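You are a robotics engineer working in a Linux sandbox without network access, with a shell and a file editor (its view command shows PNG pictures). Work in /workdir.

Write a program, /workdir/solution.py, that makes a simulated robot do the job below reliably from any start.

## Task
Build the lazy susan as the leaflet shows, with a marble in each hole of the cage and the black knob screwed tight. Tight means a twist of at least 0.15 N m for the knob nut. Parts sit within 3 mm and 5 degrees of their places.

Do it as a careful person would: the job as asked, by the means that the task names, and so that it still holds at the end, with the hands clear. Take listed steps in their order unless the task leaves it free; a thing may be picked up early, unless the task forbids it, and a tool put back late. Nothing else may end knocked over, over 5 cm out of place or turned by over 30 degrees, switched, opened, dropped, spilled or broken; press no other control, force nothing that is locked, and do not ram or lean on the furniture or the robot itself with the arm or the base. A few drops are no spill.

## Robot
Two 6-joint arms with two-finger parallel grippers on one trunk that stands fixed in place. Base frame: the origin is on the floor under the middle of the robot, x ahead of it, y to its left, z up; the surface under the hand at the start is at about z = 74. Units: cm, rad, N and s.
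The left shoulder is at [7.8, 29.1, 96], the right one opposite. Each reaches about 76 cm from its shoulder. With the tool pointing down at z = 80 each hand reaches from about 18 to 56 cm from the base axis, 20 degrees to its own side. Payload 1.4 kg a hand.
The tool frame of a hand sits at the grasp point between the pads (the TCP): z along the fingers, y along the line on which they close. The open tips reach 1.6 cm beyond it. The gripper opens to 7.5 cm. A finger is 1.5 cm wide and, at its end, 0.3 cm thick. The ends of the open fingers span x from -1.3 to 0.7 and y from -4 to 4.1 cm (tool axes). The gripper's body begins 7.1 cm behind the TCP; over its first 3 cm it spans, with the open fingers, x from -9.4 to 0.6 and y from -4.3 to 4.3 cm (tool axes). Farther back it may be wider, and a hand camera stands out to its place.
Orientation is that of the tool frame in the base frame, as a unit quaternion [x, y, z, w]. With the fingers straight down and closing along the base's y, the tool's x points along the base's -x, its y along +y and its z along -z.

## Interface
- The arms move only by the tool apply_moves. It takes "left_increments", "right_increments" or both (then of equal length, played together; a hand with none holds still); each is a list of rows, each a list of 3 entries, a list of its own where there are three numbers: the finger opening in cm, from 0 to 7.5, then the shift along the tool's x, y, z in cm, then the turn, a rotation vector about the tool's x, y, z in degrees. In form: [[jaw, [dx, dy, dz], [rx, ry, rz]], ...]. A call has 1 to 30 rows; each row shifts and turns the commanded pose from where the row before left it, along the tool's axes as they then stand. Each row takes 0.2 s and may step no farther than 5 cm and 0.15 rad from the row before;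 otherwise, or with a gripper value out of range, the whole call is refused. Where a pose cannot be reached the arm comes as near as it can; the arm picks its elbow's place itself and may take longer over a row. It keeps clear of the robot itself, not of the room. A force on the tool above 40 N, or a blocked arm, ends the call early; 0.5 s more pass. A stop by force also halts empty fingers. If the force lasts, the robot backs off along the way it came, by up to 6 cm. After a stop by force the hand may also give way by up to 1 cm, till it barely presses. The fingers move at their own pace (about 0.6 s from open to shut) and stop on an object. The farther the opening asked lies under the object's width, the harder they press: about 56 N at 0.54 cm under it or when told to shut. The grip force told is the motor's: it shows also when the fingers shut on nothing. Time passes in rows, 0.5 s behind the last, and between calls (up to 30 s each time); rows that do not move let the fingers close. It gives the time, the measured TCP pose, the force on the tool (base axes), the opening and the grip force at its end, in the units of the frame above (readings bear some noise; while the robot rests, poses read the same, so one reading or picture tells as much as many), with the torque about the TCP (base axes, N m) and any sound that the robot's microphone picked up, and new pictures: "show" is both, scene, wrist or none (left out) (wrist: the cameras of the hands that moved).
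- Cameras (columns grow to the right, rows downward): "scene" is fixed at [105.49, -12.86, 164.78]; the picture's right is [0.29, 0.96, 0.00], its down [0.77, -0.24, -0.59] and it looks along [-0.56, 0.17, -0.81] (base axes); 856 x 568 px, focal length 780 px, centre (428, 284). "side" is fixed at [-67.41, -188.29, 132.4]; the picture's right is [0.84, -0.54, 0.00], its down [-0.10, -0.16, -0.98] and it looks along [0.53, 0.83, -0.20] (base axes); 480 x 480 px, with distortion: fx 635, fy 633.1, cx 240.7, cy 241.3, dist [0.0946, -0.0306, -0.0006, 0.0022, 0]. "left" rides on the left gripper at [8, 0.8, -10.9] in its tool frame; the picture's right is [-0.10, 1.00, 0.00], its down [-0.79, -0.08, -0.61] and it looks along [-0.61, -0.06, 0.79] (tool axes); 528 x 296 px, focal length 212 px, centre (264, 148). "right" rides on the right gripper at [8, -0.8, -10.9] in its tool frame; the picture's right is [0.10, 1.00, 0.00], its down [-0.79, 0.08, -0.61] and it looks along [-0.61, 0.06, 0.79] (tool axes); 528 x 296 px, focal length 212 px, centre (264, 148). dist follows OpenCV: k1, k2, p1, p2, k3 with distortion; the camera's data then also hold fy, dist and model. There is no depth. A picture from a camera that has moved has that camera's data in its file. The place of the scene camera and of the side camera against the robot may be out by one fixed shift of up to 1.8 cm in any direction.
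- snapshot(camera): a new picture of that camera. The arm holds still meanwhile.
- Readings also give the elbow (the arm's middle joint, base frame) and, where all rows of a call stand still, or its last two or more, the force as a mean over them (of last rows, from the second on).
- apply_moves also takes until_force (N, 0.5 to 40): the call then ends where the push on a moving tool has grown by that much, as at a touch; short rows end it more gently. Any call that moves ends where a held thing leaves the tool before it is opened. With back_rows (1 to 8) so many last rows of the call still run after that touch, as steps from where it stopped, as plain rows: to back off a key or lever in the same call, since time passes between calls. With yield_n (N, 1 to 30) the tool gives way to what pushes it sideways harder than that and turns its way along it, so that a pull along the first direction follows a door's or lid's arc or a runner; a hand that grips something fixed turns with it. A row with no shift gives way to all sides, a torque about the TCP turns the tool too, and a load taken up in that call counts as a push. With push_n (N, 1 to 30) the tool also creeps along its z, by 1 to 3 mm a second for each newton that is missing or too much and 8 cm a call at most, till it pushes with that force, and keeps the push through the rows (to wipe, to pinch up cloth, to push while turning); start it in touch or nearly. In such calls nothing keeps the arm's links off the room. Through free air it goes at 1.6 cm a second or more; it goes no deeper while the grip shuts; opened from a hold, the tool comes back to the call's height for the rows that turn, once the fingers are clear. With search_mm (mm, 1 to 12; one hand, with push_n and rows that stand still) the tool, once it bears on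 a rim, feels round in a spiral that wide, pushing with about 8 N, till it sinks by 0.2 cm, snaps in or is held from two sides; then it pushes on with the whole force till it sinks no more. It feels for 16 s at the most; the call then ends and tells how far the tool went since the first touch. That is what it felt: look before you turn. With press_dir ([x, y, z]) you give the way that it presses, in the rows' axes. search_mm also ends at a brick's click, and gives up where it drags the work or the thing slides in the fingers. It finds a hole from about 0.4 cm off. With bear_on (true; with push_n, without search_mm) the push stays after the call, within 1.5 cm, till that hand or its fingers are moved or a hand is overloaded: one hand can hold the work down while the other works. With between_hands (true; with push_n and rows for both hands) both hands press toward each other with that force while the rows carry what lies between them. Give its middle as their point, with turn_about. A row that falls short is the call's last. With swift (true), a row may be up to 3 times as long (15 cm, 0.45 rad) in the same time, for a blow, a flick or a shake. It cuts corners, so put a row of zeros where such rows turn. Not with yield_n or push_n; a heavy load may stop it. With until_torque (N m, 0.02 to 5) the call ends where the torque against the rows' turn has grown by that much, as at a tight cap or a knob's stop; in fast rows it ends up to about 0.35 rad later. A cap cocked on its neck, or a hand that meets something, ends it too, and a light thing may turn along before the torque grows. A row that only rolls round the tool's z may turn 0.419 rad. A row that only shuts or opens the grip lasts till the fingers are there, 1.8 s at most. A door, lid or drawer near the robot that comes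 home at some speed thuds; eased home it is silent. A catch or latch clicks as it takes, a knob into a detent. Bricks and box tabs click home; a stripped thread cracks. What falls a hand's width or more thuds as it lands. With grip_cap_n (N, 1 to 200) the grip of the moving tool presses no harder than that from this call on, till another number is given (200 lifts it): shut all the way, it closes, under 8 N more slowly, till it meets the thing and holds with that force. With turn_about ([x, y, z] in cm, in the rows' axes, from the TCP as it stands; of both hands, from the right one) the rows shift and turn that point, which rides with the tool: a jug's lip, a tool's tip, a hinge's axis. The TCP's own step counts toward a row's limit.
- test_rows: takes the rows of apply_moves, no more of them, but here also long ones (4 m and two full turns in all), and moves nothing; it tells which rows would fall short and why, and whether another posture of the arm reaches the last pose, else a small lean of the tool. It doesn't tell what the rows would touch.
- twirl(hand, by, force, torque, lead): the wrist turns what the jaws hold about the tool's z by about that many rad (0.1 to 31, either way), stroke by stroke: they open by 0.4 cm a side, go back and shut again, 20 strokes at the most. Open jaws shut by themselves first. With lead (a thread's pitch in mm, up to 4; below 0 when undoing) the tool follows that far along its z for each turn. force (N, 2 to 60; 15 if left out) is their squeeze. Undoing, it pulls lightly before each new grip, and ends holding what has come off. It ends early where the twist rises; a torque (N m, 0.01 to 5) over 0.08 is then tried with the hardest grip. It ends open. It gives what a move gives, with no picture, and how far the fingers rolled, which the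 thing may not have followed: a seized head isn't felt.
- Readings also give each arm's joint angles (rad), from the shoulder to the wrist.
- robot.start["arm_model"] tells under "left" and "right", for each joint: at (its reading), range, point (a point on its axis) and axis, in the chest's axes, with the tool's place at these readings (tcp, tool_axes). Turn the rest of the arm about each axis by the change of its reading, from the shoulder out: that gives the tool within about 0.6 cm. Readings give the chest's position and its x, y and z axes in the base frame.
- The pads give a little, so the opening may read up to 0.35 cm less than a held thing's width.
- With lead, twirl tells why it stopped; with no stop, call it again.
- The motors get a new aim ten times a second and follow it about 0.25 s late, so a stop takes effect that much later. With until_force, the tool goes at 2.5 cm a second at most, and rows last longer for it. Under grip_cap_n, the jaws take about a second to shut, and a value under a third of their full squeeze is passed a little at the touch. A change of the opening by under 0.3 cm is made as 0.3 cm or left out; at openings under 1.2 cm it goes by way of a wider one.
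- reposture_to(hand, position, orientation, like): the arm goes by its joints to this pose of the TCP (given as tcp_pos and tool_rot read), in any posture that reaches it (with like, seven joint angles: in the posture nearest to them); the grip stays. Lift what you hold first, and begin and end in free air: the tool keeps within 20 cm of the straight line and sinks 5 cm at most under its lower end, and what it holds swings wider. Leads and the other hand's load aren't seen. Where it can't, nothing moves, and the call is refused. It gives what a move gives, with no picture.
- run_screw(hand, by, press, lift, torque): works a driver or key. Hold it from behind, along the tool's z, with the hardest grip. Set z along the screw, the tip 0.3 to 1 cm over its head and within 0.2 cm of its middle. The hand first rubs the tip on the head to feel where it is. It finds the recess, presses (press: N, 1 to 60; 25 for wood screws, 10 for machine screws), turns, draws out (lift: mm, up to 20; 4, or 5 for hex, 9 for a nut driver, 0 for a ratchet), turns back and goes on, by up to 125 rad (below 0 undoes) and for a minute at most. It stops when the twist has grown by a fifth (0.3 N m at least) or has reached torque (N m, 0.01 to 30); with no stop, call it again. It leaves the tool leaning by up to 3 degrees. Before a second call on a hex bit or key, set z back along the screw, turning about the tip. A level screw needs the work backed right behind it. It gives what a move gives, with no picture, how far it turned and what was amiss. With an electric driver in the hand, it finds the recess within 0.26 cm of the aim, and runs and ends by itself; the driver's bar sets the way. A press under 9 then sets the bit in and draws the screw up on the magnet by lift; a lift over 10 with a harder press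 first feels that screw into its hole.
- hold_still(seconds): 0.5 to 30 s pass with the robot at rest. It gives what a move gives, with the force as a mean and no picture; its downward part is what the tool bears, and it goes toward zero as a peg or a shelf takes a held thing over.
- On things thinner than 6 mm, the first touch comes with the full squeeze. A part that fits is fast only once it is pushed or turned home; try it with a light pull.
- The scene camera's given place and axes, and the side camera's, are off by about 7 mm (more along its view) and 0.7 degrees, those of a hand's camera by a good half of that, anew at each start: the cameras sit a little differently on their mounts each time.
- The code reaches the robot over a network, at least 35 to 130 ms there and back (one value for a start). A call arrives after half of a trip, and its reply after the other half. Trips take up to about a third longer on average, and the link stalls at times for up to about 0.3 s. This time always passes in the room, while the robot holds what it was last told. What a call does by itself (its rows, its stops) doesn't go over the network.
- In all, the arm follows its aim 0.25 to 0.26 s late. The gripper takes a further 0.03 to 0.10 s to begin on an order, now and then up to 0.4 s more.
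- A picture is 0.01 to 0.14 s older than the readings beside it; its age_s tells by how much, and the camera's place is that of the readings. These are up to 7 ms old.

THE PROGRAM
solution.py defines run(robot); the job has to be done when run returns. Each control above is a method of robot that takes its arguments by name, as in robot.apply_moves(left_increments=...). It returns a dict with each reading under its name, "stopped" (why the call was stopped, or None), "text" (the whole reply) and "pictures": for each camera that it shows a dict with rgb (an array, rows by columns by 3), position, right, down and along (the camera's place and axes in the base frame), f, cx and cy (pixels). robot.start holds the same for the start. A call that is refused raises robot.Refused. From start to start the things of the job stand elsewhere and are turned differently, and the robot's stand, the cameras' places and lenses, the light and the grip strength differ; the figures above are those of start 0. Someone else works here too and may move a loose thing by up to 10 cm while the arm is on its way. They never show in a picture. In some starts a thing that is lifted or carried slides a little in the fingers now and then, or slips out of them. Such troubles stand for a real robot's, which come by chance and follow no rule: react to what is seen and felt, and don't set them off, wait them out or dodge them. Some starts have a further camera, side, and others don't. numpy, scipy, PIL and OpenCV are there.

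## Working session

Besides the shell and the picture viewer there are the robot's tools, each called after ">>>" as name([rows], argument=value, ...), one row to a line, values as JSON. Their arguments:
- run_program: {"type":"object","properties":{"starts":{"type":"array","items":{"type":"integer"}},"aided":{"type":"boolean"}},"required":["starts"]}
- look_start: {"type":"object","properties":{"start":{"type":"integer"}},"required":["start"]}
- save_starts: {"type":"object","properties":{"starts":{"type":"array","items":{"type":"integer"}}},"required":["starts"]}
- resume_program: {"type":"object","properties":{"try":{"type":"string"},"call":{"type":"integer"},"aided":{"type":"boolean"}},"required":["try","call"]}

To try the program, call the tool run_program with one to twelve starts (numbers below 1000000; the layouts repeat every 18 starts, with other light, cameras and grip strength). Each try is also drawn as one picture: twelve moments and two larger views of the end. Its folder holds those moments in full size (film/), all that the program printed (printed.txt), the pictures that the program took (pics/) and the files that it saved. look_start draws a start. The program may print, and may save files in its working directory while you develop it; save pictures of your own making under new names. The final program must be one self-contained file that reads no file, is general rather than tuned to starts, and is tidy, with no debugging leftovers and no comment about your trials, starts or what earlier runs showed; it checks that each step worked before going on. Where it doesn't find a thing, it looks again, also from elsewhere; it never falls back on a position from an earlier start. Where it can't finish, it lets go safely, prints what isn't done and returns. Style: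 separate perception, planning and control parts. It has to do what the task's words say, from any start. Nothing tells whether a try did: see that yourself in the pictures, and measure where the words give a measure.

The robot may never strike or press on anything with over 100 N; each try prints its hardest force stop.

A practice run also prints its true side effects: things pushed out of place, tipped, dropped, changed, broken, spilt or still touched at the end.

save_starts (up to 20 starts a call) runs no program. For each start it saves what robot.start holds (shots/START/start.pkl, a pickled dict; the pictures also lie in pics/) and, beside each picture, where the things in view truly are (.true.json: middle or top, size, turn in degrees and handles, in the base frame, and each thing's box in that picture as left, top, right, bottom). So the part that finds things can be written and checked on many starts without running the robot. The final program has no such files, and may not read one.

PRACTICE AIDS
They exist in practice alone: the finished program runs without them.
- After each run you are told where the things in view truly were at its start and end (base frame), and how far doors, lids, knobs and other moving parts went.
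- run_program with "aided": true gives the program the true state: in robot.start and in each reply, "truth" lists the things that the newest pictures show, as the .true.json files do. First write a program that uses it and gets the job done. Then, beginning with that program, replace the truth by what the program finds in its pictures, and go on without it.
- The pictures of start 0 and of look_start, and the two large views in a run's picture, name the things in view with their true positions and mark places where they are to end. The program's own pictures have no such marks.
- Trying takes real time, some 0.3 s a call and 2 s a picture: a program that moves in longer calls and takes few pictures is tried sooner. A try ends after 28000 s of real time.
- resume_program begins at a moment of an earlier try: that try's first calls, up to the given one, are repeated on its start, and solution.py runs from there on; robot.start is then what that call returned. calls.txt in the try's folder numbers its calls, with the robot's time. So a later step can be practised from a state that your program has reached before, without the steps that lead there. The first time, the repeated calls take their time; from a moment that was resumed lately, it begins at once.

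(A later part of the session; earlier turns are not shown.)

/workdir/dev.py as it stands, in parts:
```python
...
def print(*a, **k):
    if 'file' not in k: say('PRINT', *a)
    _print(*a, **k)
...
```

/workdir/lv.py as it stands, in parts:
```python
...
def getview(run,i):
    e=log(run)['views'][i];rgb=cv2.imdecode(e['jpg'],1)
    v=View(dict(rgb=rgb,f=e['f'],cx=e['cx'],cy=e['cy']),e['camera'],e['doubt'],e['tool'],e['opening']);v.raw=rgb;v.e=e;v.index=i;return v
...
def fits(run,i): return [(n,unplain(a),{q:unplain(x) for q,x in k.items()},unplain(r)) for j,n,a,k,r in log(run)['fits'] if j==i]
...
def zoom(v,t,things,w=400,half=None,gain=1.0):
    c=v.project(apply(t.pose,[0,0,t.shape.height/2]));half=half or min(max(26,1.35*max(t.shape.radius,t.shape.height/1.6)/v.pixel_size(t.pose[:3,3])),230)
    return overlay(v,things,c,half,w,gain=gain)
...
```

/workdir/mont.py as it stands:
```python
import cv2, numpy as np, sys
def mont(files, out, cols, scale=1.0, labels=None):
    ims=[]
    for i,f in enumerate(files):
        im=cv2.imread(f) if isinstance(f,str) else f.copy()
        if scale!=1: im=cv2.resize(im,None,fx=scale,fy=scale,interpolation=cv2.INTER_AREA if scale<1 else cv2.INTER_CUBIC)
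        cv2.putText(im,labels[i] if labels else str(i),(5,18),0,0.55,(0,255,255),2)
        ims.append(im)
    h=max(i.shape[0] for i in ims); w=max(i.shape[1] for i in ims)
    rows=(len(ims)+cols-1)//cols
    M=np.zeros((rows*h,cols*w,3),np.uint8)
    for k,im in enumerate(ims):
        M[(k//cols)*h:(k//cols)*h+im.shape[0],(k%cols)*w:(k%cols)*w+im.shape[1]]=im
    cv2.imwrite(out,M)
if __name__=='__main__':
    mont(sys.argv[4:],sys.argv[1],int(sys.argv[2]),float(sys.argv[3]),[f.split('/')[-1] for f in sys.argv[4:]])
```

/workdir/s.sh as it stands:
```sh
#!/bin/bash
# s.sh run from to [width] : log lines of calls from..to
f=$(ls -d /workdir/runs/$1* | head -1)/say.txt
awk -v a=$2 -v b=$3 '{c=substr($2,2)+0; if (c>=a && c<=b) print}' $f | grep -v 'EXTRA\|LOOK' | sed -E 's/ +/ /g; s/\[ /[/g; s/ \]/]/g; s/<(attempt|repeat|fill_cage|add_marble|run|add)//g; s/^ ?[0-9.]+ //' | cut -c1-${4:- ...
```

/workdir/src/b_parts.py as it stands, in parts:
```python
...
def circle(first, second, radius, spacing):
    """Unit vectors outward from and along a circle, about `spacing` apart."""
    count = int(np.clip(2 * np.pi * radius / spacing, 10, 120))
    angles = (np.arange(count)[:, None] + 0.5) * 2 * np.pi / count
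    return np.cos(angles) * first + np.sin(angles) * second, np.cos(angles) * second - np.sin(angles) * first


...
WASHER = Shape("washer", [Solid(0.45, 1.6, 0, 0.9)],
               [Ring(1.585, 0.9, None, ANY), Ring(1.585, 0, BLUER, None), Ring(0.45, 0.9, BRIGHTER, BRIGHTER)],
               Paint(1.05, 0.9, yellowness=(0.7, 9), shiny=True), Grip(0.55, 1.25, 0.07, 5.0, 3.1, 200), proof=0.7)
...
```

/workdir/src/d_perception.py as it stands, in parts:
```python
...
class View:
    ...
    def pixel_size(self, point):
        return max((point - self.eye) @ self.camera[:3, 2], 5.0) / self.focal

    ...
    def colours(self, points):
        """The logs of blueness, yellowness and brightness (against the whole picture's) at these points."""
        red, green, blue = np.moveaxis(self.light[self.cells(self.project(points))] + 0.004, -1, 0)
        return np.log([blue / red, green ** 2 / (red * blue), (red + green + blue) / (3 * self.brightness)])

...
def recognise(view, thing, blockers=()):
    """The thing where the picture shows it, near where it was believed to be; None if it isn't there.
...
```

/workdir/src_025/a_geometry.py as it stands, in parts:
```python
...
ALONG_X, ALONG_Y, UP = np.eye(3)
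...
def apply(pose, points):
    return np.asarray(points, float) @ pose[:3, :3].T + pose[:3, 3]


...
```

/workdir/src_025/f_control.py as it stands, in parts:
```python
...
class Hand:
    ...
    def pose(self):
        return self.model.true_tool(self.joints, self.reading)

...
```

>>> run_program(starts=[2028,3006,3007,3008,3009,3010,3011,3012,3013,3014,3015,3016])

```text
start 2028: the program ran to its end; ended at 894 s after 559 calls; force stops 0; side effects: none; picture: runs/027_start2028/film.png
truly, at the start (base frame, cm): turntable base middle [53.7, 1.6, 78.8], turned -119.0 degrees; bush middle [65.5, -37.0, 77.3], turned -90.0 degrees; marble cage middle [62.0, -25.0, 75.6], turned -90.0 degrees; marble middle [45.9, -26.5, 76.2], turned -56.0 degrees; marble middle [39.9, -20.4, 75.1], turned -11.0 degrees; marble middle [47.5, -38.7, 75.7], turned 140.0 degrees; marble middle [50.5, -24.8, 75.9], turned 60.0 degrees; marble middle [53.5, -35.9, 75.7], turned -80.0 degrees; marble middle [36.3, -28.3, 75.1], turned 24.0 degrees; turntable top middle [55.4, 31.9, 76.2], turned -94.0 degrees; thick washer middle [58.0, -37.0, 75.0], turned -90.0 degrees; knob nut middle [39.5, -36.5, 76.0], turned -103.0 degrees; yellow t-shirt middle [51.7, -58.7, 76.3], its own corners (two of the hem, then the upper outer ends) [[53.7, -67.5, 74.2], [59.6, -60.5, 75.5], [60.5, -53.1, 75.1], [41.6, -62.1, 74.1]], the middle of its top edge [55.0, -47.9, 75.4], 24% lying open; turntable tray middle [55.4, 31.9, 74.7], turned -94.0 degrees; marble tray middle [56.5, -28.5, 75.0], turned -90.0 degrees
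truly, at the end (base frame, cm): turntable base middle [29.5, 1.2, 78.8], turned -120.0 degrees; bush middle [29.5, 1.2, 78.7], turned -23.0 degrees; marble cage middle [29.6, 1.2, 77.0], turned -43.0 degrees; marble middle [35.4, 3.1, 77.1], turned -60.0 degrees; marble middle [28.2, -4.7, 77.1], turned 29.0 degrees; marble middle [25.0, 5.4, 77.1], turned 119.0 degrees; marble middle [34.1, -3.0, 77.1], turned 103.0 degrees; marble middle [23.7, -0.5, 77.1], turned -43.0 degrees; marble middle [31.0, 7.2, 77.1], turned 78.0 degrees; turntable top middle [29.6, 1.2, 79.8], turned -148.0 degrees; thick washer middle [29.5, 1.2, 81.9], turned -41.0 degrees; knob nut middle [39.5, -36.5, 76.0], turned -103.0 degrees; marble tray middle [56.5, -28.5, 75.0], turned -90.0 degrees; turntable tray middle [55.4, 31.9, 74.7], turned -94.0 degrees; yellow t-shirt middle [51.7, -58.7, 76.3], its own corners (two of the hem, then the upper outer ends) [[53.7, -67.5, 74.2], [59.6, -60.5, 75.5], [60.5, -53.1, 75.1], [41.6, -62.1, 74.1]], the middle of its top edge [55.0, -47.9, 75.4], 24% lying open
Trying again: the washer is no longer where it was.
Stopped: no washer is to be found within reach. Not done: the washer on the bolt, the knob screwed tight.

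start 3006: the program ran to its end; ended at 1245 s after 725 calls; force stops 0; side effects: none; picture: runs/027_start3006/film.png
truly, at the start (base frame, cm): turntable base middle [58.5, 1.1, 78.8], turned 116.0 degrees; bush middle [65.5, -37.0, 77.3], turned -90.0 degrees; marble cage middle [62.0, -25.0, 75.6], turned -90.0 degrees; marble middle [39.0, -21.0, 75.1], turned -37.0 degrees; marble middle [50.5, -24.8, 75.9], turned 180.0 degrees; marble middle [46.9, -29.3, 76.2], turned 177.0 degrees; marble middle [46.3, -8.0, 75.1], turned -118.0 degrees; marble middle [45.7, -20.0, 75.9], turned 170.0 degrees; marble middle [37.2, -30.7, 75.1], turned 83.0 degrees; turntable top middle [54.4, 31.0, 76.2], turned -80.0 degrees; thick washer middle [58.0, -37.0, 75.0], turned -90.0 degrees; knob nut middle [44.1, -36.5, 76.6], turned 71.0 degrees; yellow t-shirt middle [51.7, -58.7, 76.3], its own corners (two of the hem, then the upper outer ends) [[53.7, -67.5, 74.2], [59.6, -60.5, 75.5], [60.5, -53.1, 75.1], [41.6, -62.1, 74.1]], the middle of its top edge [55.0, -47.9, 75.4], 24% lying open; marble tray middle [56.5, -28.5, 75.0], turned -90.0 degrees; turntable tray middle [54.4, 31.0, 74.7], turned -80.0 degrees
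truly, at the end (base frame, cm): turntable base middle [32.0, -0.1, 78.8], turned 115.0 degrees; bush middle [32.0, -0.1, 78.7], turned -32.0 degrees; marble cage middle [32.1, 0.0, 77.0], turned -44.0 degrees; marble middle [33.6, 6.0, 77.1], turned 0.0 degrees; marble middle [36.6, -4.3, 77.1], turned 168.0 degrees; marble middle [26.1, -1.6, 77.1], turned -159.0 degrees; marble middle [38.0, 1.5, 77.1], turned -132.0 degrees; marble middle [30.5, -6.0, 77.1], turned 171.0 degrees; marble middle [27.7, 4.2, 77.1], turned 165.0 degrees; turntable top middle [32.0, -0.1, 79.8], turned -133.0 degrees; thick washer middle [32.0, -0.1, 81.9], turned -64.0 degrees; knob nut middle [32.0, -0.1, 84.4], turned 167.0 degrees; turntable tray middle [54.4, 31.0, 74.7], turned -80.0 degrees; marble tray middle [56.5, -28.5, 75.0], turned -90.0 degrees; yellow t-shirt middle [51.7, -58.7, 76.3], its own corners (two of the hem, then the upper outer ends) [[53.7, -67.5, 74.2], [59.6, -60.5, 75.5], [60.5, -53.1, 75.1], [41.6, -62.1, 74.1]], the middle of its top edge [55.0, -47.9, 75.4], 24% lying open
The lazy susan is built.

start 3007: the program ran to its end; ended at 1189 s after 712 calls; force stops 0; side effects: none; picture: runs/027_start3007/film.png
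truly, at the start (base frame, cm): turntable base middle [57.0, -15.5, 78.8], turned -13.0 degrees; bush middle [65.5, -52.0, 77.3], turned -90.0 degrees; marble cage middle [62.0, -40.0, 75.6], turned -90.0 degrees; marble middle [46.5, -34.7, 76.2], turned 140.0 degrees; marble middle [50.5, -39.8, 75.9], turned 180.0 degrees; marble middle [26.8, -47.5, 75.1], turned -53.0 degrees; marble middle [39.6, -31.2, 75.1], turned 158.0 degrees; marble middle [27.0, -34.2, 75.1], turned 49.0 degrees; marble middle [45.6, -46.5, 76.2], turned 98.0 degrees; turntable top middle [54.4, 12.7, 76.2], turned -94.0 degrees; thick washer middle [58.0, -52.0, 75.0], turned -90.0 degrees; knob nut middle [41.5, -57.1, 76.0], turned 119.0 degrees; turntable tray middle [54.4, 12.7, 74.7], turned -94.0 degrees; marble tray middle [56.5, -43.5, 75.0], turned -90.0 degrees; yellow t-shirt middle [51.7, -73.7, 76.3], its own corners (two of the hem, then the upper outer ends) [[53.7, -82.5, 74.2], [59.6, -75.5, 75.5], [60.5, -68.1, 75.1], [41.6, -77.1, 74.1]], the middle of its top edge [55.0, -62.9, 75.4], 24% lying open
truly, at the end (base frame, cm): turntable base middle [30.8, -5.3, 78.8], turned -13.0 degrees; bush middle [30.8, -5.3, 78.7], turned -29.0 degrees; marble cage middle [30.9, -5.2, 77.0], turned -29.0 degrees; marble middle [25.5, -8.4, 77.1], turned -179.0 degrees; marble middle [25.5, -2.1, 77.1], turned -127.0 degrees; marble middle [36.2, -2.2, 77.1], turned 32.0 degrees; marble middle [30.8, 0.9, 77.1], turned -147.0 degrees; marble middle [31.0, -11.4, 77.1], turned 84.0 degrees; marble middle [36.3, -8.3, 77.1], turned 173.0 degrees; turntable top middle [30.9, -5.3, 79.8], turned -132.0 degrees; thick washer middle [30.8, -5.3, 81.9], turned -22.0 degrees;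 knob nut middle [30.8, -5.3, 84.4], turned -79.0 degrees; marble tray middle [56.5, -43.5, 75.0], turned -90.0 degrees; turntable tray middle [54.4, 12.7, 74.7], turned -94.0 degrees
The lazy susan is built.

start 3008: the program ran to its end; ended at 1297 s after 777 calls; force stops 0; side effects: none; picture: runs/027_start3008/film.png
truly, at the start (base frame, cm): turntable base middle [54.6, -2.6, 78.8], turned 75.0 degrees; bush middle [65.5, -42.0, 77.3], turned -90.0 degrees; marble cage middle [62.0, -30.0, 75.6], turned -90.0 degrees; marble middle [50.5, -29.8, 75.9], turned 26.0 degrees; marble middle [34.3, -21.1, 75.1], turned 138.0 degrees; marble middle [44.0, -36.3, 76.2], turned -2.0 degrees; marble middle [45.7, -25.0, 75.9], turned 180.0 degrees; marble middle [45.7, -29.8, 75.9], turned 60.0 degrees; marble middle [43.9, -42.3, 75.7], turned -169.0 degrees; turntable top middle [54.3, 26.8, 76.2], turned -84.0 degrees; thick washer middle [58.0, -42.0, 75.0], turned -90.0 degrees; knob nut middle [25.7, -32.9, 76.0], turned -84.0 degrees; yellow t-shirt middle [51.7, -63.7, 76.3], its own corners (two of the hem, then the upper outer ends) [[53.7, -72.5, 74.2], [59.6, -65.5, 75.5], [60.5, -58.1, 75.1], [41.6, -67.1, 74.1]], the middle of its top edge [55.0, -52.9, 75.4], 24% lying open; turntable tray middle [54.3, 26.8, 74.7], turned -84.0 degrees; marble tray middle [56.5, -33.5, 75.0], turned -90.0 degrees
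truly, at the end (base frame, cm): turntable base middle [29.9, -1.9, 78.8], turned 75.0 degrees; bush middle [29.9, -1.9, 78.7], turned -30.0 degrees; marble cage middle [30.0, -1.8, 77.0], turned -41.0 degrees; marble middle [25.3, 2.4, 77.1], turned 33.0 degrees; marble middle [35.9, 0.3, 77.1], turned 134.0 degrees; marble middle [24.0, -3.8, 77.1], turned 16.0 degrees; marble middle [31.1, 4.3, 77.1], turned 178.0 degrees; marble middle [34.7, -5.8, 77.1], turned 110.0 degrees; marble middle [28.6, -7.9, 77.1], turned -98.0 degrees; turntable top middle [30.0, -1.9, 79.8], turned -133.0 degrees; thick washer middle [29.9, -1.9, 81.9], turned -28.0 degrees; knob nut middle [29.9, -1.9, 84.4], turned 35.0 degrees; turntable tray middle [54.3, 26.8, 74.7], turned -84.0 degrees; marble tray middle [56.5, -33.5, 75.0], turned -90.0 degrees; yellow t-shirt middle [51.7, -63.7, 76.3], its own corners (two of the hem, then the upper outer ends) [[53.7, -72.5, 74.2], [59.6, -65.5, 75.5], [60.5, -58.1, 75.1], [41.6, -67.1, 74.1]], the middle of its top edge [55.0, -52.9, 75.4], 24% lying open
The lazy susan is built.

start 3009: the program ran to its end; ended at 1341 s after 791 calls; force stops 0; side effects: none; picture: runs/027_start3009/film.png
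truly, at the start (base frame, cm): turntable base middle [54.8, 4.0, 78.8], turned -92.0 degrees; bush middle [65.5, -32.0, 77.3], turned -90.0 degrees; marble cage middle [62.0, -20.0, 75.6], turned -90.0 degrees; marble middle [48.3, -6.1, 75.1], turned 22.0 degrees; marble middle [39.0, -21.1, 75.1], turned 83.0 degrees; marble middle [34.7, -27.4, 75.1], turned 162.0 degrees; marble middle [49.8, -20.2, 76.2], turned -67.0 degrees; marble middle [45.7, -19.8, 75.9], turned -180.0 degrees; marble middle [52.0, -31.4, 75.7], turned 81.0 degrees; turntable top middle [54.9, 34.3, 76.2], turned -90.0 degrees; thick washer middle [58.0, -32.0, 75.0], turned -90.0 degrees; knob nut middle [43.8, -31.5, 76.6], turned -10.0 degrees; yellow t-shirt middle [51.7, -53.6, 76.3], its own corners (two of the hem, then the upper outer ends) [[53.7, -62.5, 74.2], [59.6, -55.5, 75.5], [60.5, -48.1, 75.1], [41.6, -57.1, 74.1]], the middle of its top edge [55.0, -42.9, 75.4], 24% lying open; turntable tray middle [54.9, 34.3, 74.7], turned -90.0 degrees; marble tray middle [56.5, -23.5, 75.0], turned -90.0 degrees
truly, at the end (base frame, cm): turntable base middle [32.2, 0.4, 78.8], turned -90.0 degrees; bush middle [32.2, 0.5, 78.7], turned -31.0 degrees; marble cage middle [32.3, 0.5, 77.0], turned -55.0 degrees; marble middle [38.4, 1.0, 77.1], turned 33.0 degrees; marble middle [28.6, 5.6, 77.1], turned 128.0 degrees; marble middle [34.9, 6.2, 77.1], turned -155.0 degrees; marble middle [29.7, -5.2, 77.1], turned -62.0 degrees; marble middle [26.1, -0.2, 77.1], turned -93.0 degrees; marble middle [35.8, -4.5, 77.1], turned 123.0 degrees; turntable top middle [32.2, 0.4, 79.8], turned -147.0 degrees; thick washer middle [32.2, 0.5, 81.9], turned -38.0 degrees; knob nut middle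 [32.2, 0.4, 84.4], turned 29.0 degrees; turntable tray middle [54.9, 34.3, 74.7], turned -90.0 degrees; marble tray middle [56.5, -23.5, 75.0], turned -90.0 degrees; yellow t-shirt middle [51.7, -53.6, 76.3], its own corners (two of the hem, then the upper outer ends) [[53.7, -62.5, 74.2], [59.6, -55.5, 75.5], [60.5, -48.1, 75.1], [41.6, -57.1, 74.1]], the middle of its top edge [55.0, -42.9, 75.4], 24% lying open
The lazy susan is built.

start 3010: the program ran to its end; ended at 1385 s after 839 calls; force stops 0; side effects: none; picture: runs/027_start3010/film.png
truly, at the start (base frame, cm): turntable base middle [57.5, -4.9, 78.8], turned -87.0 degrees; bush middle [65.5, -42.0, 77.3], turned -90.0 degrees; marble cage middle [62.0, -30.0, 75.6], turned -90.0 degrees; marble middle [50.5, -25.0, 75.9], turned 180.0 degrees; marble middle [50.5, -29.8, 75.9], turned 180.0 degrees; marble middle [31.3, -34.4, 75.1], turned -133.0 degrees; marble middle [39.7, -28.3, 75.1], turned 171.0 degrees; marble middle [45.7, -25.0, 75.9], turned 17.0 degrees; marble middle [48.2, -47.4, 75.1], turned 77.0 degrees; turntable top middle [54.9, 27.2, 76.2], turned -84.0 degrees; thick washer middle [58.0, -42.0, 75.0], turned -90.0 degrees; knob nut middle [43.9, -39.1, 76.6], turned -5.0 degrees; turntable tray middle [54.9, 27.2, 74.7], turned -84.0 degrees; yellow t-shirt middle [51.7, -63.7, 76.3], its own corners (two of the hem, then the upper outer ends) [[53.7, -72.5, 74.2], [59.6, -65.5, 75.5], [60.5, -58.1, 75.1], [41.6, -67.1, 74.1]], the middle of its top edge [55.0, -52.9, 75.4], 24% lying open; marble tray middle [56.5, -33.5, 75.0], turned -90.0 degrees
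truly, at the end (base frame, cm): turntable base middle [29.6, 0.3, 78.8], turned -88.0 degrees; bush middle [29.7, 0.3, 78.7], turned -29.0 degrees; marble cage middle [29.7, 0.4, 77.0], turned -40.0 degrees; marble middle [30.8, 6.5, 77.1], turned -159.0 degrees; marble middle [25.0, 4.4, 77.1], turned -122.0 degrees; marble middle [28.7, -5.6, 77.1], turned -50.0 degrees; marble middle [35.5, 2.7, 77.1], turned -146.0 degrees; marble middle [34.5, -3.6, 77.1], turned -11.0 degrees; marble middle [23.8, -1.8, 77.1], turned -176.0 degrees; turntable top middle [29.7, 0.3, 79.8], turned -126.0 degrees; thick washer middle [29.7, 0.4, 81.9], turned -26.0 degrees; knob nut middle [29.6, 0.3, 84.4], turned 62.0 degrees; marble tray middle [56.5, -33.5, 75.0], turned -90.0 degrees; turntable tray middle [54.9, 27.1, 74.7], turned -84.0 degrees
Trying again: the fingers met something beside the marble.
Trying again: the fingers met something beside the marble.
The lazy susan is built.

start 3011: the program ran to its end; ended at 1255 s after 770 calls; force stops 0; side effects: none; picture: runs/027_start3011/film.png
truly, at the start (base frame, cm): turntable base middle [50.6, -5.1, 78.8], turned 15.0 degrees; bush middle [65.5, -47.0, 77.3], turned -90.0 degrees; marble cage middle [62.0, -35.0, 75.6], turned -90.0 degrees; marble middle [39.6, -36.8, 75.1], turned 2.0 degrees; marble middle [50.5, -34.8, 75.9], turned 180.0 degrees; marble middle [52.1, -47.8, 75.7], turned -16.0 degrees; marble middle [40.2, -31.6, 75.1], turned -56.0 degrees; marble middle [50.9, -28.6, 76.2], turned -11.0 degrees; marble middle [45.8, -48.2, 75.7], turned -53.0 degrees; turntable top middle [54.7, 23.6, 76.2], turned -94.0 degrees; thick washer middle [58.0, -47.0, 75.0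], turned -90.0 degrees; knob nut middle [23.6, -38.8, 76.0], turned 166.0 degrees; turntable tray middle [54.7, 23.6, 74.7], turned -94.0 degrees; yellow t-shirt middle [51.7, -68.7, 76.3], its own corners (two of the hem, then the upper outer ends) [[53.7, -77.5, 74.2], [59.6, -70.5, 75.5], [60.5, -63.1, 75.1], [41.6, -72.1, 74.1]], the middle of its top edge [55.0, -57.9, 75.4], 24% lying open; marble tray middle [56.5, -38.5, 75.0], turned -90.0 degrees
truly, at the end (base frame, cm): turntable base middle [30.1, 0.4, 78.8], turned 15.0 degrees; bush middle [30.1, 0.4, 78.7], turned -30.0 degrees; marble cage middle [30.2, 0.5, 77.0], turned -32.0 degrees; marble middle [24.9, 3.7, 77.1], turned 59.0 degrees; marble middle [29.8, -5.6, 77.1], turned -115.0 degrees; marble middle [30.4, 6.6, 77.1], turned 54.0 degrees; marble middle [24.6, -2.4, 77.1], turned -43.0 degrees; marble middle [35.8, 3.4, 77.1], turned -9.0 degrees; marble middle [35.6, -2.8, 77.1], turned 81.0 degrees; turntable top middle [30.2, 0.5, 79.8], turned -138.0 degrees; thick washer middle [30.2, 0.4, 81.9], turned -22.0 degrees; knob nut middle [30.1, 0.4, 84.4], turned -141.0 degrees; marble tray middle [56.5, -38.5, 75.0], turned -90.0 degrees; turntable tray middle [54.7, 23.6, 74.7], turned -94.0 degrees
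The lazy susan is built.

start 3012: the program ran to its end; ended at 1196 s after 706 calls; force stops 0; side effects: none; picture: runs/027_start3012/film.png
truly, at the start (base frame, cm): turntable base middle [48.9, -0.5, 78.8], turned 87.0 degrees; bush middle [65.5, -37.0, 77.3], turned -90.0 degrees; marble cage middle [62.0, -25.0, 75.6], turned -90.0 degrees; marble middle [47.2, -18.4, 76.2], turned 60.0 degrees; marble middle [39.5, -24.5, 75.1], turned 52.0 degrees; marble middle [43.7, -33.7, 75.7], turned -77.0 degrees; marble middle [39.4, -16.9, 75.1], turned -1.0 degrees; marble middle [45.7, -24.8, 75.9], turned 180.0 degrees; marble middle [50.8, -38.8, 75.7], turned 109.0 degrees; turntable top middle [54.4, 31.2, 76.2], turned -94.0 degrees; thick washer middle [58.0, -37.0, 75.0], turned -90.0 degrees; knob nut middle [36.1, -42.3, 76.0], turned -118.0 degrees; yellow t-shirt middle [51.7, -58.7, 76.3], its own corners (two of the hem, then the upper outer ends) [[53.7, -67.5, 74.2], [59.6, -60.5, 75.5], [60.5, -53.1, 75.1], [41.6, -62.1, 74.1]], the middle of its top edge [55.0, -47.9, 75.4], 24% lying open; turntable tray middle [54.4, 31.2, 74.7], turned -94.0 degrees; marble tray middle [56.5, -28.5, 75.0], turned -90.0 degrees
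truly, at the end (base frame, cm): turntable base middle [29.9, 0.8, 78.8], turned 86.0 degrees; bush middle [29.9, 0.8, 78.7], turned -32.0 degrees; marble cage middle [29.9, 0.9, 77.0], turned -44.0 degrees; marble middle [31.3, 6.9, 77.1], turned 124.0 degrees; marble middle [25.3, 5.1, 77.1], turned 109.0 degrees; marble middle [23.9, -0.9, 77.1], turned -76.0 degrees; marble middle [34.5, -3.3, 77.1], turned 35.0 degrees; marble middle [36.0, 2.7, 77.1], turned -139.0 degrees; marble middle [28.4, -5.3, 77.1], turned 92.0 degrees; turntable top middle [29.9, 0.9, 79.8], turned -148.0 degrees; thick washer middle [29.9, 0.8, 81.9], turned -62.0 degrees; knob nut middle [29.9, 0.8, 84.4], turned -26.0 degrees; turntable tray middle [54.4, 31.2, 74.7], turned -94.0 degrees; marble tray middle [56.5, -28.5, 75.0], turned -90.0 degrees; yellow t-shirt middle [51.7, -58.7, 76.3], its own corners (two of the hem, then the upper outer ends) [[53.7, -67.5, 74.2], [59.6, -60.5, 75.5], [60.5, -53.1, 75.1], [41.6, -62.1, 74.1]], the middle of its top edge [55.0, -47.9, 75.4], 24% lying open
The lazy susan is built.

start 3013: the program ran to its end; ended at 1223 s after 762 calls; force stops 0; side effects: none; picture: runs/027_start3013/film.png
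truly, at the start (base frame, cm): turntable base middle [59.2, 4.8, 78.8], turned -167.0 degrees; bush middle [65.5, -32.0, 77.3], turned -90.0 degrees; marble cage middle [62.0, -20.0, 75.6], turned -90.0 degrees; marble middle [50.5, -15.0, 75.9], turned 180.0 degrees; marble middle [50.5, -19.8, 75.9], turned 180.0 degrees; marble middle [50.5, -24.6, 75.9], turned 180.0 degrees; marble middle [46.0, -12.9, 76.2], turned -93.0 degrees; marble middle [39.3, -19.2, 75.1], turned 152.0 degrees; marble middle [39.5, -24.1, 75.1], turned -76.0 degrees; turntable top middle [56.7, 34.6, 76.2], turned -89.0 degrees; thick washer middle [58.0, -32.0, 75.0], turned -90.0 degrees; knob nut middle [45.8, -32.3, 76.6], turned 3.0 degrees; yellow t-shirt middle [51.7, -53.7, 76.3], its own corners (two of the hem, then the upper outer ends) [[53.7, -62.5, 74.2], [59.6, -55.5, 75.5], [60.5, -48.1, 75.1], [41.6, -57.1, 74.1]], the middle of its top edge [55.0, -42.9, 75.4], 24% lying open; turntable tray middle [56.7, 34.6, 74.7], turned -89.0 degrees
truly, at the end (base frame, cm): turntable base middle [30.3, -0.7, 78.8], turned -172.0 degrees; bush middle [30.3, -0.7, 78.7], turned -39.0 degrees; marble cage middle [30.3, -0.6, 77.0], turned -54.0 degrees; marble middle [32.8, 5.1, 77.1], turned 170.0 degrees; marble middle [36.5, -0.1, 77.1], turned -157.0 degrees; marble middle [26.7, 4.4, 77.1], turned -171.0 degrees; marble middle [24.0, -1.3, 77.1], turned -62.0 degrees; marble middle [27.8, -6.2, 77.1], turned -168.0 degrees; marble middle [34.0, -5.6, 77.1], turned -48.0 degrees; turntable top middle [30.4, -0.7, 79.8], turned -150.0 degrees; thick washer middle [30.2, -0.7, 81.9], turned -40.0 degrees; knob nut middle [30.3, -0.7, 84.4], turned 12.0 degrees; turntable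 tray middle [56.7, 34.6, 74.7], turned -89.0 degrees; marble tray middle [56.5, -23.5, 75.0], turned -90.0 degrees; yellow t-shirt middle [51.7, -53.7, 76.3], its own corners (two of the hem, then the upper outer ends) [[53.7, -62.5, 74.2], [59.6, -55.5, 75.5], [60.5, -48.1, 75.1], [41.6, -57.1, 74.1]], the middle of its top edge [55.0, -42.9, 75.4], 24% lying open
The lazy susan is built.

start 3014: the program ran to its end; ended at 1498 s after 981 calls; force stops 0; side effects: none; picture: runs/027_start3014/film.png
truly, at the start (base frame, cm): turntable base middle [52.0, 1.0, 78.8], turned 101.0 degrees; bush middle [65.5, -37.0, 77.3], turned -90.0 degrees; marble cage middle [62.0, -25.0, 75.6], turned -90.0 degrees; marble middle [44.0, -22.4, 76.2], turned 0.0 degrees; marble middle [39.1, -24.8, 75.1], turned 130.0 degrees; marble middle [52.4, -38.7, 75.7], turned -9.0 degrees; marble middle [39.5, -19.7, 75.1], turned 46.0 degrees; marble middle [48.5, -24.4, 76.2], turned 165.0 degrees; marble middle [36.0, -29.8, 75.1], turned 53.0 degrees; turntable top middle [54.1, 27.3, 76.2], turned -90.0 degrees; thick washer middle [58.0, -37.0, 75.0], turned -90.0 degrees; knob nut middle [34.5, -36.5, 76.0], turned 99.0 degrees; turntable tray middle [54.1, 27.3, 74.7], turned -90.0 degrees; marble tray middle [56.5, -28.5, 75.0], turned -90.0 degrees
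truly, at the end (base frame, cm): turntable base middle [30.2, -0.4, 78.8], turned 98.0 degrees; bush middle [30.3, -0.3, 78.7], turned -32.0 degrees; marble cage middle [30.3, -0.3, 77.0], turned -45.0 degrees; marble middle [36.4, 1.4, 77.1], turned -26.0 degrees; marble middle [34.6, -4.6, 77.1], turned 162.0 degrees; marble middle [24.2, -1.9, 77.1], turned -63.0 degrees; marble middle [28.7, -6.3, 77.1], turned 90.0 degrees; marble middle [25.9, 4.2, 77.1], turned -160.0 degrees; marble middle [32.0, 5.8, 77.1], turned 105.0 degrees; turntable top middle [30.2, -0.3, 79.8], turned -140.0 degrees; thick washer middle [30.3, -0.3, 81.9], turned -53.0 degrees; knob nut middle [30.2, -0.4, 84.4], turned -179.0 degrees; turntable tray middle [54.1, 27.3, 74.7], turned -90.0 degrees; marble tray middle [56.5, -28.5, 75.0], turned -90.0 degrees; yellow t-shirt middle [51.7, -58.7, 76.3], its own corners (two of the hem, then the upper outer ends) [[53.7, -67.5, 74.2], [59.6, -60.5, 75.5], [60.5, -53.1, 75.1], [41.6, -62.1, 74.1]], the middle of its top edge [55.0, -47.9, 75.4], 24% lying open
Trying again: the washer slipped out of the fingers.
The lazy susan is built.

start 3015: the program ran to its end; ended at 1260 s after 769 calls; force stops 0; side effects: none; picture: runs/027_start3015/film.png
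truly, at the start (base frame, cm): turntable base middle [57.3, -5.7, 78.8], turned 22.0 degrees; bush middle [65.5, -42.0, 77.3], turned -90.0 degrees; marble cage middle [62.0, -30.0, 75.6], turned -90.0 degrees; marble middle [46.0, -23.4, 76.2], turned 63.0 degrees; marble middle [51.0, -28.8, 76.2], turned -160.0 degrees; marble middle [39.2, -32.5, 75.1], turned -87.0 degrees; marble middle [39.5, -20.1, 75.1], turned 41.0 degrees; marble middle [45.7, -29.8, 75.9], turned 180.0 degrees; marble middle [50.5, -38.6, 75.7], turned -68.0 degrees; turntable top middle [55.4, 22.1, 76.2], turned -85.0 degrees; thick washer middle [58.0, -42.0, 75.0], turned -90.0 degrees; knob nut middle [44.6, -47.2, 76.0], turned -59.0 degrees; turntable tray middle [55.4, 22.1, 74.7], turned -85.0 degrees; yellow t-shirt middle [51.7, -63.7, 76.3], its own corners (two of the hem, then the upper outer ends) [[53.7, -72.5, 74.2], [59.6, -65.5, 75.5], [60.5, -58.1, 75.1], [41.6, -67.1, 74.1]], the middle of its top edge [55.0, -52.9, 75.4], 24% lying open; marble tray middle [56.5, -33.5, 75.0], turned -90.0 degrees
truly, at the end (base frame, cm): turntable base middle [30.1, 0.6, 78.8], turned 21.0 degrees; bush middle [30.2, 0.6, 78.7], turned -26.0 degrees; marble cage middle [30.2, 0.7, 77.0], turned -44.0 degrees; marble middle [36.2, 2.4, 77.1], turned 78.0 degrees; marble middle [24.2, -1.0, 77.1], turned -168.0 degrees; marble middle [28.7, -5.4, 77.1], turned -37.0 degrees; marble middle [25.7, 4.9, 77.1], turned 114.0 degrees; marble middle [31.7, 6.6, 77.1], turned -127.0 degrees; marble middle [34.7, -3.6, 77.1], turned 60.0 degrees; turntable top middle [30.1, 0.6, 79.8], turned -128.0 degrees; thick washer middle [30.2, 0.6, 81.9], turned -25.0 degrees; knob nut middle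 [30.1, 0.6, 84.4], turned 23.0 degrees; marble tray middle [56.5, -33.5, 75.0], turned -90.0 degrees; turntable tray middle [55.4, 22.1, 74.7], turned -85.0 degrees
The lazy susan is built.

start 3016: the program ran to its end; ended at 1218 s after 716 calls; force stops 0; side effects: none; picture: runs/027_start3016/film.png
truly, at the start (base frame, cm): turntable base middle [47.4, -6.3, 78.8], turned -161.0 degrees; bush middle [65.5, -42.0, 77.3], turned -90.0 degrees; marble cage middle [62.0, -30.0, 75.6], turned -90.0 degrees; marble middle [50.5, -25.0, 75.9], turned 180.0 degrees; marble middle [36.2, -21.3, 75.1], turned 49.0 degrees; marble middle [39.3, -40.2, 75.1], turned 164.0 degrees; marble middle [39.2, -27.2, 75.1], turned -65.0 degrees; marble middle [48.6, -29.2, 76.2], turned 110.0 degrees; marble middle [50.5, -34.6, 75.9], turned 27.0 degrees; turntable top middle [55.1, 27.1, 76.2], turned -88.0 degrees; thick washer middle [58.0, -42.0, 75.0], turned -90.0 degrees; knob nut middle [51.0, -44.0, 76.6], turned 149.0 degrees; turntable tray middle [55.1, 27.1, 74.7], turned -88.0 degrees; yellow t-shirt middle [51.7, -63.7, 76.3], its own corners (two of the hem, then the upper outer ends) [[53.7, -72.5, 74.2], [59.6, -65.5, 75.5], [60.5, -58.1, 75.1], [41.6, -67.1, 74.1]], the middle of its top edge [55.0, -52.9, 75.4], 24% lying open
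truly, at the end (base frame, cm): turntable base middle [30.0, -0.1, 78.8], turned -162.0 degrees; bush middle [30.1, -0.1, 78.7], turned -34.0 degrees; marble cage middle [30.1, 0.0, 77.0], turned -39.0 degrees; marble middle [31.1, 6.2, 77.1], turned 158.0 degrees; marble middle [35.9, 2.2, 77.1], turned 118.0 degrees; marble middle [35.0, -4.0, 77.1], turned -152.0 degrees; marble middle [24.4, -2.2, 77.1], turned -43.0 degrees; marble middle [25.3, 3.8, 77.1], turned 169.0 degrees; marble middle [29.3, -6.1, 77.1], turned 46.0 degrees; turntable top middle [30.1, -0.1, 79.8], turned -137.0 degrees; thick washer middle [30.1, -0.1, 81.9], turned -25.0 degrees; knob nut middle [30.0, -0.1, 84.4], turned -123.0 degrees; turntable tray middle [55.1, 27.1, 74.7], turned -88.0 degrees; marble tray middle [56.5, -33.5, 75.0], turned -90.0 degrees; yellow t-shirt middle [51.7, -63.7, 76.3], its own corners (two of the hem, then the upper outer ends) [[53.7, -72.5, 74.2], [59.6, -65.5, 75.5], [60.5, -58.1, 75.1], [41.6, -67.1, 74.1]], the middle of its top edge [55.0, -52.9, 75.4], 24% lying open
The lazy susan is built.
```

```bash
cd /workdir; n=$(grep 'PRINT' runs/027_start2028/say.txt | head -1 | awk '{print substr($2,2)}'); ./s.sh 027_start2028 $((n-12)) $((n+12)) 170; echo; n=$(grep 'PRINT' runs/027_start3014/say.txt | head -1 | awk '{print substr($2,2)}'); ./s.sh 027_start3014 $((n-4)) $((n+1)) 200
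```

```text
c452 . l ease<release<press_home n 2 p [29.37 0.9 81.28] yt -51 6 lag [-0.08 0.08 0.22] F [-4.9 5.1 8.6] Tz -0.06 w 4.34 
c453 . l ease<release<press_home n 2 p [29.39 0.9 81.33] yt -51 6 lag [-0.05 0.08 0.1] F [-5. 5.5 5.] Tz -0.05 w 4.34 
c454 . l ease<release<press_home n 2 p [29.39 0.9 81.34] yt -51 6 lag [-0.05 0.08 0.03] F [-4.7 6. 4.2] Tz -0.04 w 4.34 
c455 . l open<release<press_home n 3 p [29.36 0.85 81.39] yt -52 6 lag [-0.08 0.03 0.08] F [-0.5 0. -0.2] Tz 0.02 w 6.55 
c456 . l move<release<press_home n 4 p [29.53 0.68 83.42] yt -51 6 lag [0.08 -0.14 -0.38] F [0.6 -0.3 -2.9] Tz -0.03 w 6.55 
c457 . l travel<look_on_post n 6 p [27.58 3.86 89.63] yt -51 8 lag [0.15 -0.21 -0.36] F [2.8 -5.1 0.3] Tz 0.04 w 6.55 
c458 . l look<look<look_on_post n 1 p [27.58 3.86 89.63] yt -51 8 lag [0.15 -0.21 -0.36] F [3.4 -4.9 -0.5] Tz 0.05 w 6.55 
c458 FIT 87 recognise top [29.55 0.71 78.22] sup 0.89 sd [0.01 0.01 0.02] 0.0s
c458 FIT 87 recognise top [29.55 0.71 78.23] sup 0.88 sd [0.01 0.01 0.02] 0.0s
c458 FIT 87 recognise top NONE
c458 FIT 87 recognise top NONE
c458 FIT 87 recognise top NONE
c458 FIT 87 recognise top NONE
c459 . l travel<rest<work_with n 14 p [27.23 33.7 97.1] yt -59 21 lag [0.39 -0.21 -0.26] F [-2.9 -0.4 -2.8] Tz 0.07 w 6.55 
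c460 . r open<inspect<fetch n 3 p [26.88 -32.33 97.05] yt 63 22 lag [-0.07 -0.29 -0.51] F [-2.6 0.7 -2.7] Tz -0.04 w 5.15 
c461 . r travel<inspect<fetch n 14 p [55.27 -37.06 85.4] yt -7 16 lag [-0.09 -0.01 -0.4] F [3.3 -0.3 1.3] Tz 0.05 w 5.15 
c462 . r look<look<inspect n 1 p [55.31 -37.15 85.38] yt -8 16 lag [-0.04 -0.1 -0.42] F [2.2 -1.2 1.] Tz 0.09 w 5.15 
c462 FIT 88 find_again washer [58.1 -37.91 74.48] sup 0.97 sd [0.12 0.02 0.16] 0.0s
c463 . r move<grasp<fetch n 7 p [56.79 -37.77 79.46] yt -9 16 lag [-0.06 -0.15 -0.35] F [-11. 1.4 1.1] Tz 0.07 w 5.15 
c464 . r look<look<grasp n 1 p [56.86 -37.8 79.45] yt -9 16 lag [0.01 -0.18 -0.37] F [-10.4 2. 0.9] Tz 0.07 w 5.15 
c464 FIT 89 recognise washer NONE
c464 PRINT Trying again: the washer is no longer where it was.
c465 . r let_go n 4 p [56.95 -37.76 80.86] yt -9 16 lag [0.1 -0.13 -0.95] F [0.2 1. -5.] Tz 0.07 w 5.15 
c466 . r let_go n 3 p [57.13 -37.83 86.38] yt -9 16 lag [0.26 -0.17 -1.04] F [-2.8 0.4 -3.6] Tz 0.05 w 5.15 
c467 . r travel<inspect<fetch n 4 p [54.68 -37.44 85.61] yt -9 15 lag [-0.19 -0.15 -0.75] F [7.6 -1. 0.1] Tz 0.02 w 5.15 
c468 . r look<look<inspect n 1 p [54.76 -37.46 85.62] yt -9 15 lag [-0.11 -0.17 -0.75] F [6.6 -1.5 1.3] Tz -0.01 w 5.15 
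c468 FIT 90 scan washer [60.71 -28.92 74.55] sup 0.98 sd [0.16 0.07 0.17] 0.2s
c468 FIT 90 find_again washer [60.71 -28.92 74.55] sup 0.98 sd [0.16 0.07 0.17] 0.2s
c469 . r travel<inspect<fetch n 6 p [56.3 -28.86 85.32] yt 1 24 lag [-0.09 -0.02 -0.36] F [-0.3 -0.3 2.3] Tz 0.06 w 5.15 
c470 . r look<look<inspect n 1 p [56.35 -28.84 85.33] yt 1 24 lag [-0.03 -0. -0.35] F [0.5 -0.4 1.6] Tz 0.07 w 5.15 
c470 FIT 91 find_again washer [60.48 -29.02 74.58] sup 1.00 sd [0.12 0.01 0.12] 0.0s
c471 . r move<grasp<fetch n 7 p [59.07 -29.2 79.46] yt 1 21 lag [0.18 -0.15 -0.3] F [-11. 0.2 0.2] Tz -0.07 w 5.15 
c472 . r look<look<grasp n 1 p [59.06 -29.2 79.45] yt 1 21 lag [0.17 -0.15 -0.31] F [-10.6 0.5 0.9] Tz -0.03 w 5.15 
c472 FIT 92 recognise washer [60.46 -29.08 74.64] sup 0.99 sd [0.09 0.01 0.08] 0.0s
c473 . r creep<settle<grasp n 2 p [58.93 -29.09 79.06] yt 1 20 lag [0.07 -0.13 -0.28] F [-1.5 0. 1.6] Tz 0.02 w 5.15 
c474 . r advance<grasp<fetch n 4 p [59.29 -29.13 78.25] yt 1 20 lag [0.11 -0.16 -0.35] F [-10.6 0. 1.7] Tz -0.01 w 5.15 
c475 . r advance<grasp<fetch n 4 p [59.41 -29.08 77.53] yt 1 20 lag [-0.06 -0.15 -0.32] F [-9.5 -0.5 1.6] Tz 0.0 w 5.15 
c476 . r advance<grasp<fetch n 4 p [59.66 -29.08 76.7] yt 1 20 lag [-0.16 -0.15 -0.42] F [-11.1 -0.2 1.4] Tz 0.0 w 5.15 

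c663 . r advance<grasp<fetch n 4 p [57.36 -36.46 76.58] yt 9 11 lag [-0.14 -0.02 -0.43] F [-11.5 0.7 0.7] Tz -0.02 w 5.11 
c664 . r advance<grasp<fetch n 3 p [57.69 -36.55 76.16] yt 8 12 lag [0.04 -0.06 -0.41] F [5.7 -0.4 3.3] Tz -0.04 w 5.11 
c665 . r shut<grasp<fetch n 3 p [57.78 -36.5 76.13] yt 9 12 lag [0.13 -0.01 -0.44] F [-13. 1.8 0.6] Tz -0.01 w 3.04 
c666 . r move<fetch n 6 p [57.82 -36.47 78.1] yt 9 12 lag [0.17 0.01 -0.98] F [-1.3 0. -3.6] Tz -0.03 w 3.04 
c667 . r travel<go_over_stack<line_up n 21 p [53.82 -32.72 86.32] yt 13 11 lag [24.43 -33.77 -1.89] F [0.2 0.1 -0.5] Tz 0.02 w 0.0 stopped in row 5 (right hand): the held thing left the tool; the comm
c667 PRINT Trying again: the washer slipped out of the fingers.
c668 . r open<let_go n 3 p [53.84 -32.69 86.32] yt 13 11 lag [0.02 0.03 0.01] F [-3.8 1.2 -1.5] Tz 0.05 w 6.51 
```

```bash
cd /workdir && ./s.sh 027_start2028 500 530 150 | grep -v 'advance\|settle\|ease' | awk '!/NONE/ || !s[$0]++'
```

```text
c508 . r travel<look_on_post n 5 p [27.66 -2.25 90.35] yt 52 8 lag [0.27 -0.12 -0.38] F [-3.9 -4.9 -1.1] Tz 0.01 w 4.98 
c509 . r look<look<look_on_post n 1 p [27.63 -2.27 90.37] yt 52 8 lag [0.24 -0.14 -0.36] F [-3.5 -3.7 -1.3] Tz 0.01 w 4.98 
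c509 FIT 94 recognise washer NONE
c509 FIT 94 find_again stack [29.66 0.67 74.01] sup 0.87 sd [0.01 0.01 0.02] 0.0s
c510 . r travel<rest<work_with n 14 p [26.88 -32.35 96.87] yt 63 21 lag [0.12 -0.16 -0.48] F [-3.2 1.7 -2.2] Tz -0.05 w 4.98 
c511 . l open<look_on_post n 3 p [27.22 33.61 97.18] yt -60 22 lag [0.38 -0.3 -0.18] F [2.2 2.3 2.3] Tz 0.03 w 5.04 
c512 . l travel<look_on_post n 14 p [27.53 3.85 89.54] yt -52 9 lag [0.14 -0.24 -0.26] F [-2.9 5.3 -2.4] Tz -0.05 w 5.04 
c513 . l look<look<look_on_post n 1 p [27.53 3.85 89.54] yt -52 9 lag [0.14 -0.24 -0.26] F [-2.7 4.8 -0.5] Tz -0.04 w 5.04 
c513 FIT 95 recognise washer NONE
c513 FIT 95 find_again stack [29.49 0.66 73.97] sup 0.88 sd [0.01 0.01 0.02] 0.0s
c514 . l travel<rest<work_with n 14 p [26.85 33.95 97.05] yt -59 21 lag [-0.01 0.05 -0.2] F [-3.3 -1.7 -3.1] Tz 0.09 w 5.04 
c515 . r open<survey<candidates n 3 p [26.94 -32.28 96.88] yt 63 21 lag [0.18 -0.1 -0.47] F [-1.9 2.1 -1.7] Tz -0.06 w 7.48 
c516 . r travel<survey<candidates n 16 p [26.11 -40.78 94.75] yt -27 1 lag [-0.02 -0.07 -0.71] F [-4.3 2.2 -1.8] Tz 0.06 w 7.48 
c517 . r look<look<survey n 1 p [26.11 -40.78 94.75] yt -27 1 lag [-0.02 -0.07 -0.71] F [-3.6 2.3 -1.5] Tz 0.09 w 7.48 
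c518 . r travel<survey<candidates n 9 p [42.11 -44.77 95.26] yt -23 4 lag [-0.05 -0.21 -0.46] F [-0.4 -0.5 0.4] Tz 0.02 w 7.48 
c519 . r look<look<survey n 1 p [42.11 -44.78 95.26] yt -23 4 lag [-0.05 -0.22 -0.46] F [-1.3 -0.3 -0.3] Tz 0.03 w 7.48 
c520 . r travel<survey<candidates n 14 p [41.64 -13.51 94.91] yt 24 4 lag [0.24 -0.19 -0.56] F [-7.5 -3.7 -2.4] Tz -0.07 w 7.48 
c521 . r look<look<survey n 1 p [41.64 -13.51 94.91] yt 24 4 lag [0.24 -0.19 -0.56] F [-7.7 -3.5 -1.9] Tz -0.03 w 7.48 
c522 . r travel<survey<candidates n 9 p [25.3 -17.96 94.93] yt 33 1 lag [0.04 -0.33 -0.61] F [3.9 2. 1.2] Tz 0.03 w 7.48 
c523 . r look<look<survey n 1 p [25.3 -17.96 94.93] yt 33 1 lag [0.04 -0.33 -0.61] F [3.7 2. 1.4] Tz 0.05 w 7.48 
c524 . r travel<rest<work_with n 8 p [27.11 -32.2 96.86] yt 63 22 lag [0.15 -0.19 -0.76] F [-2.6 0.1 -2.3] Tz -0.05 w 7.48 
c525 . l open<survey<candidates n 3 p [26.86 33.9 97.09] yt -59 21 lag [-0. 0. -0.17] F [-2. -0.8 -2.3] Tz 0.06 w 7.5 
c526 . l travel<survey<candidates n 8 p [26.53 18.88 94.96] yt -29 1 lag [0.2 -0.31 -0.21] F [-3.9 2.6 -1.7] Tz -0.03 w 7.5 
c527 . l look<look<survey n 1 p [26.5 18.87 94.97] yt -29 1 lag [0.18 -0.32 -0.2] F [-3.8 3.4 -2.4] Tz -0.09 w 7.5 
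c527 FIT 100 scan washer [30.11 -1.32 79.43] sup 1.00 sd [0.11 0.29 0.29] 0.1s
c528 . l travel<survey<candidates n 9 p [42.19 15.51 94.97] yt -22 4 lag [0.18 -0.18 -0.23] F [-7.9 3.4 -2.1] Tz -0.05 w 7.5 
c529 . l look<look<survey n 1 p [42.16 15.52 94.98] yt -22 4 lag [0.15 -0.17 -0.22] F [-6.8 2.2 -2.2] Tz -0.03 w 7.5 
c530 . l travel<survey<candidates n 14 p [41.44 46.57 95.21] yt 26 4 lag [0.23 -0.07 -0.02] F [-6.4 -2.9 -2.8] Tz -0.02 w 7.5 
```

```bash
cd /workdir && cat > w2.py <<'EOF'
from lv import *
ims=[];labs=[]
for run,i in [('027_start2028',94),('027_start2028',95)]:
    v=getview(run,i);fs=fits(run,i);g=fs[0][1][0];bl=fs[0][1][1]
    bare=copy(WASHER);bare.paint=None;bare.proof=0
    f=recognise(v,g._replace(shape=bare),bl);p=WASHER.paint
    pts=apply(f.pose,p.radius*circle(ALONG_X,ALONG_Y,1,.5)[0]+p.z*UP)
    print(g.pose[:3,3],f.pose[:3,3],f.support,v.colours(pts).round(1),v.pixel_size(f.pose[:3,3]))
    ims+=[zoom(v,f,[],400,40),zoom(v,f,[f],400,40)];labs+=[str(i)]*2
mont(ims,'v/lv.png',4,1,labs)
EOF
python w2.py
```

```text
[29.59  0.49 81.45] [29.8   0.88 81.15] 0.5045861376878522 [[-1.3 -2.7 -3.  -3.1 -3.1 -3.  -3.  -3.2 -3.2 -3.2 -3.1 -1.8]
 [ 0.1  0.6  0.8  0.9  0.9  0.8  0.9  1.   1.   1.   0.9  0.3]
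 [-0.6 -1.3 -1.3 -1.2 -1.2 -1.2 -1.2 -1.  -1.  -1.1 -1.1 -0.9]] 0.10689074721236445
[29.66  0.65 81.46] [29.22  1.13 81.55] 0.4791231669234958 [[-2.  -1.1 -3.2 -3.1 -3.5 -3.5 -3.5 -1.8 -0.3 -3.3 -3.5 -3.5]
 [ 0.9  0.4  1.7  1.4  1.8  1.8  1.8  0.5  0.   1.7  1.9  2. ]
 [ 0.8  1.1  0.3 -0.   0.1  0.2  0.  -0.8  1.5  0.3  0.5  0.5]] 0.10079789093694752
```

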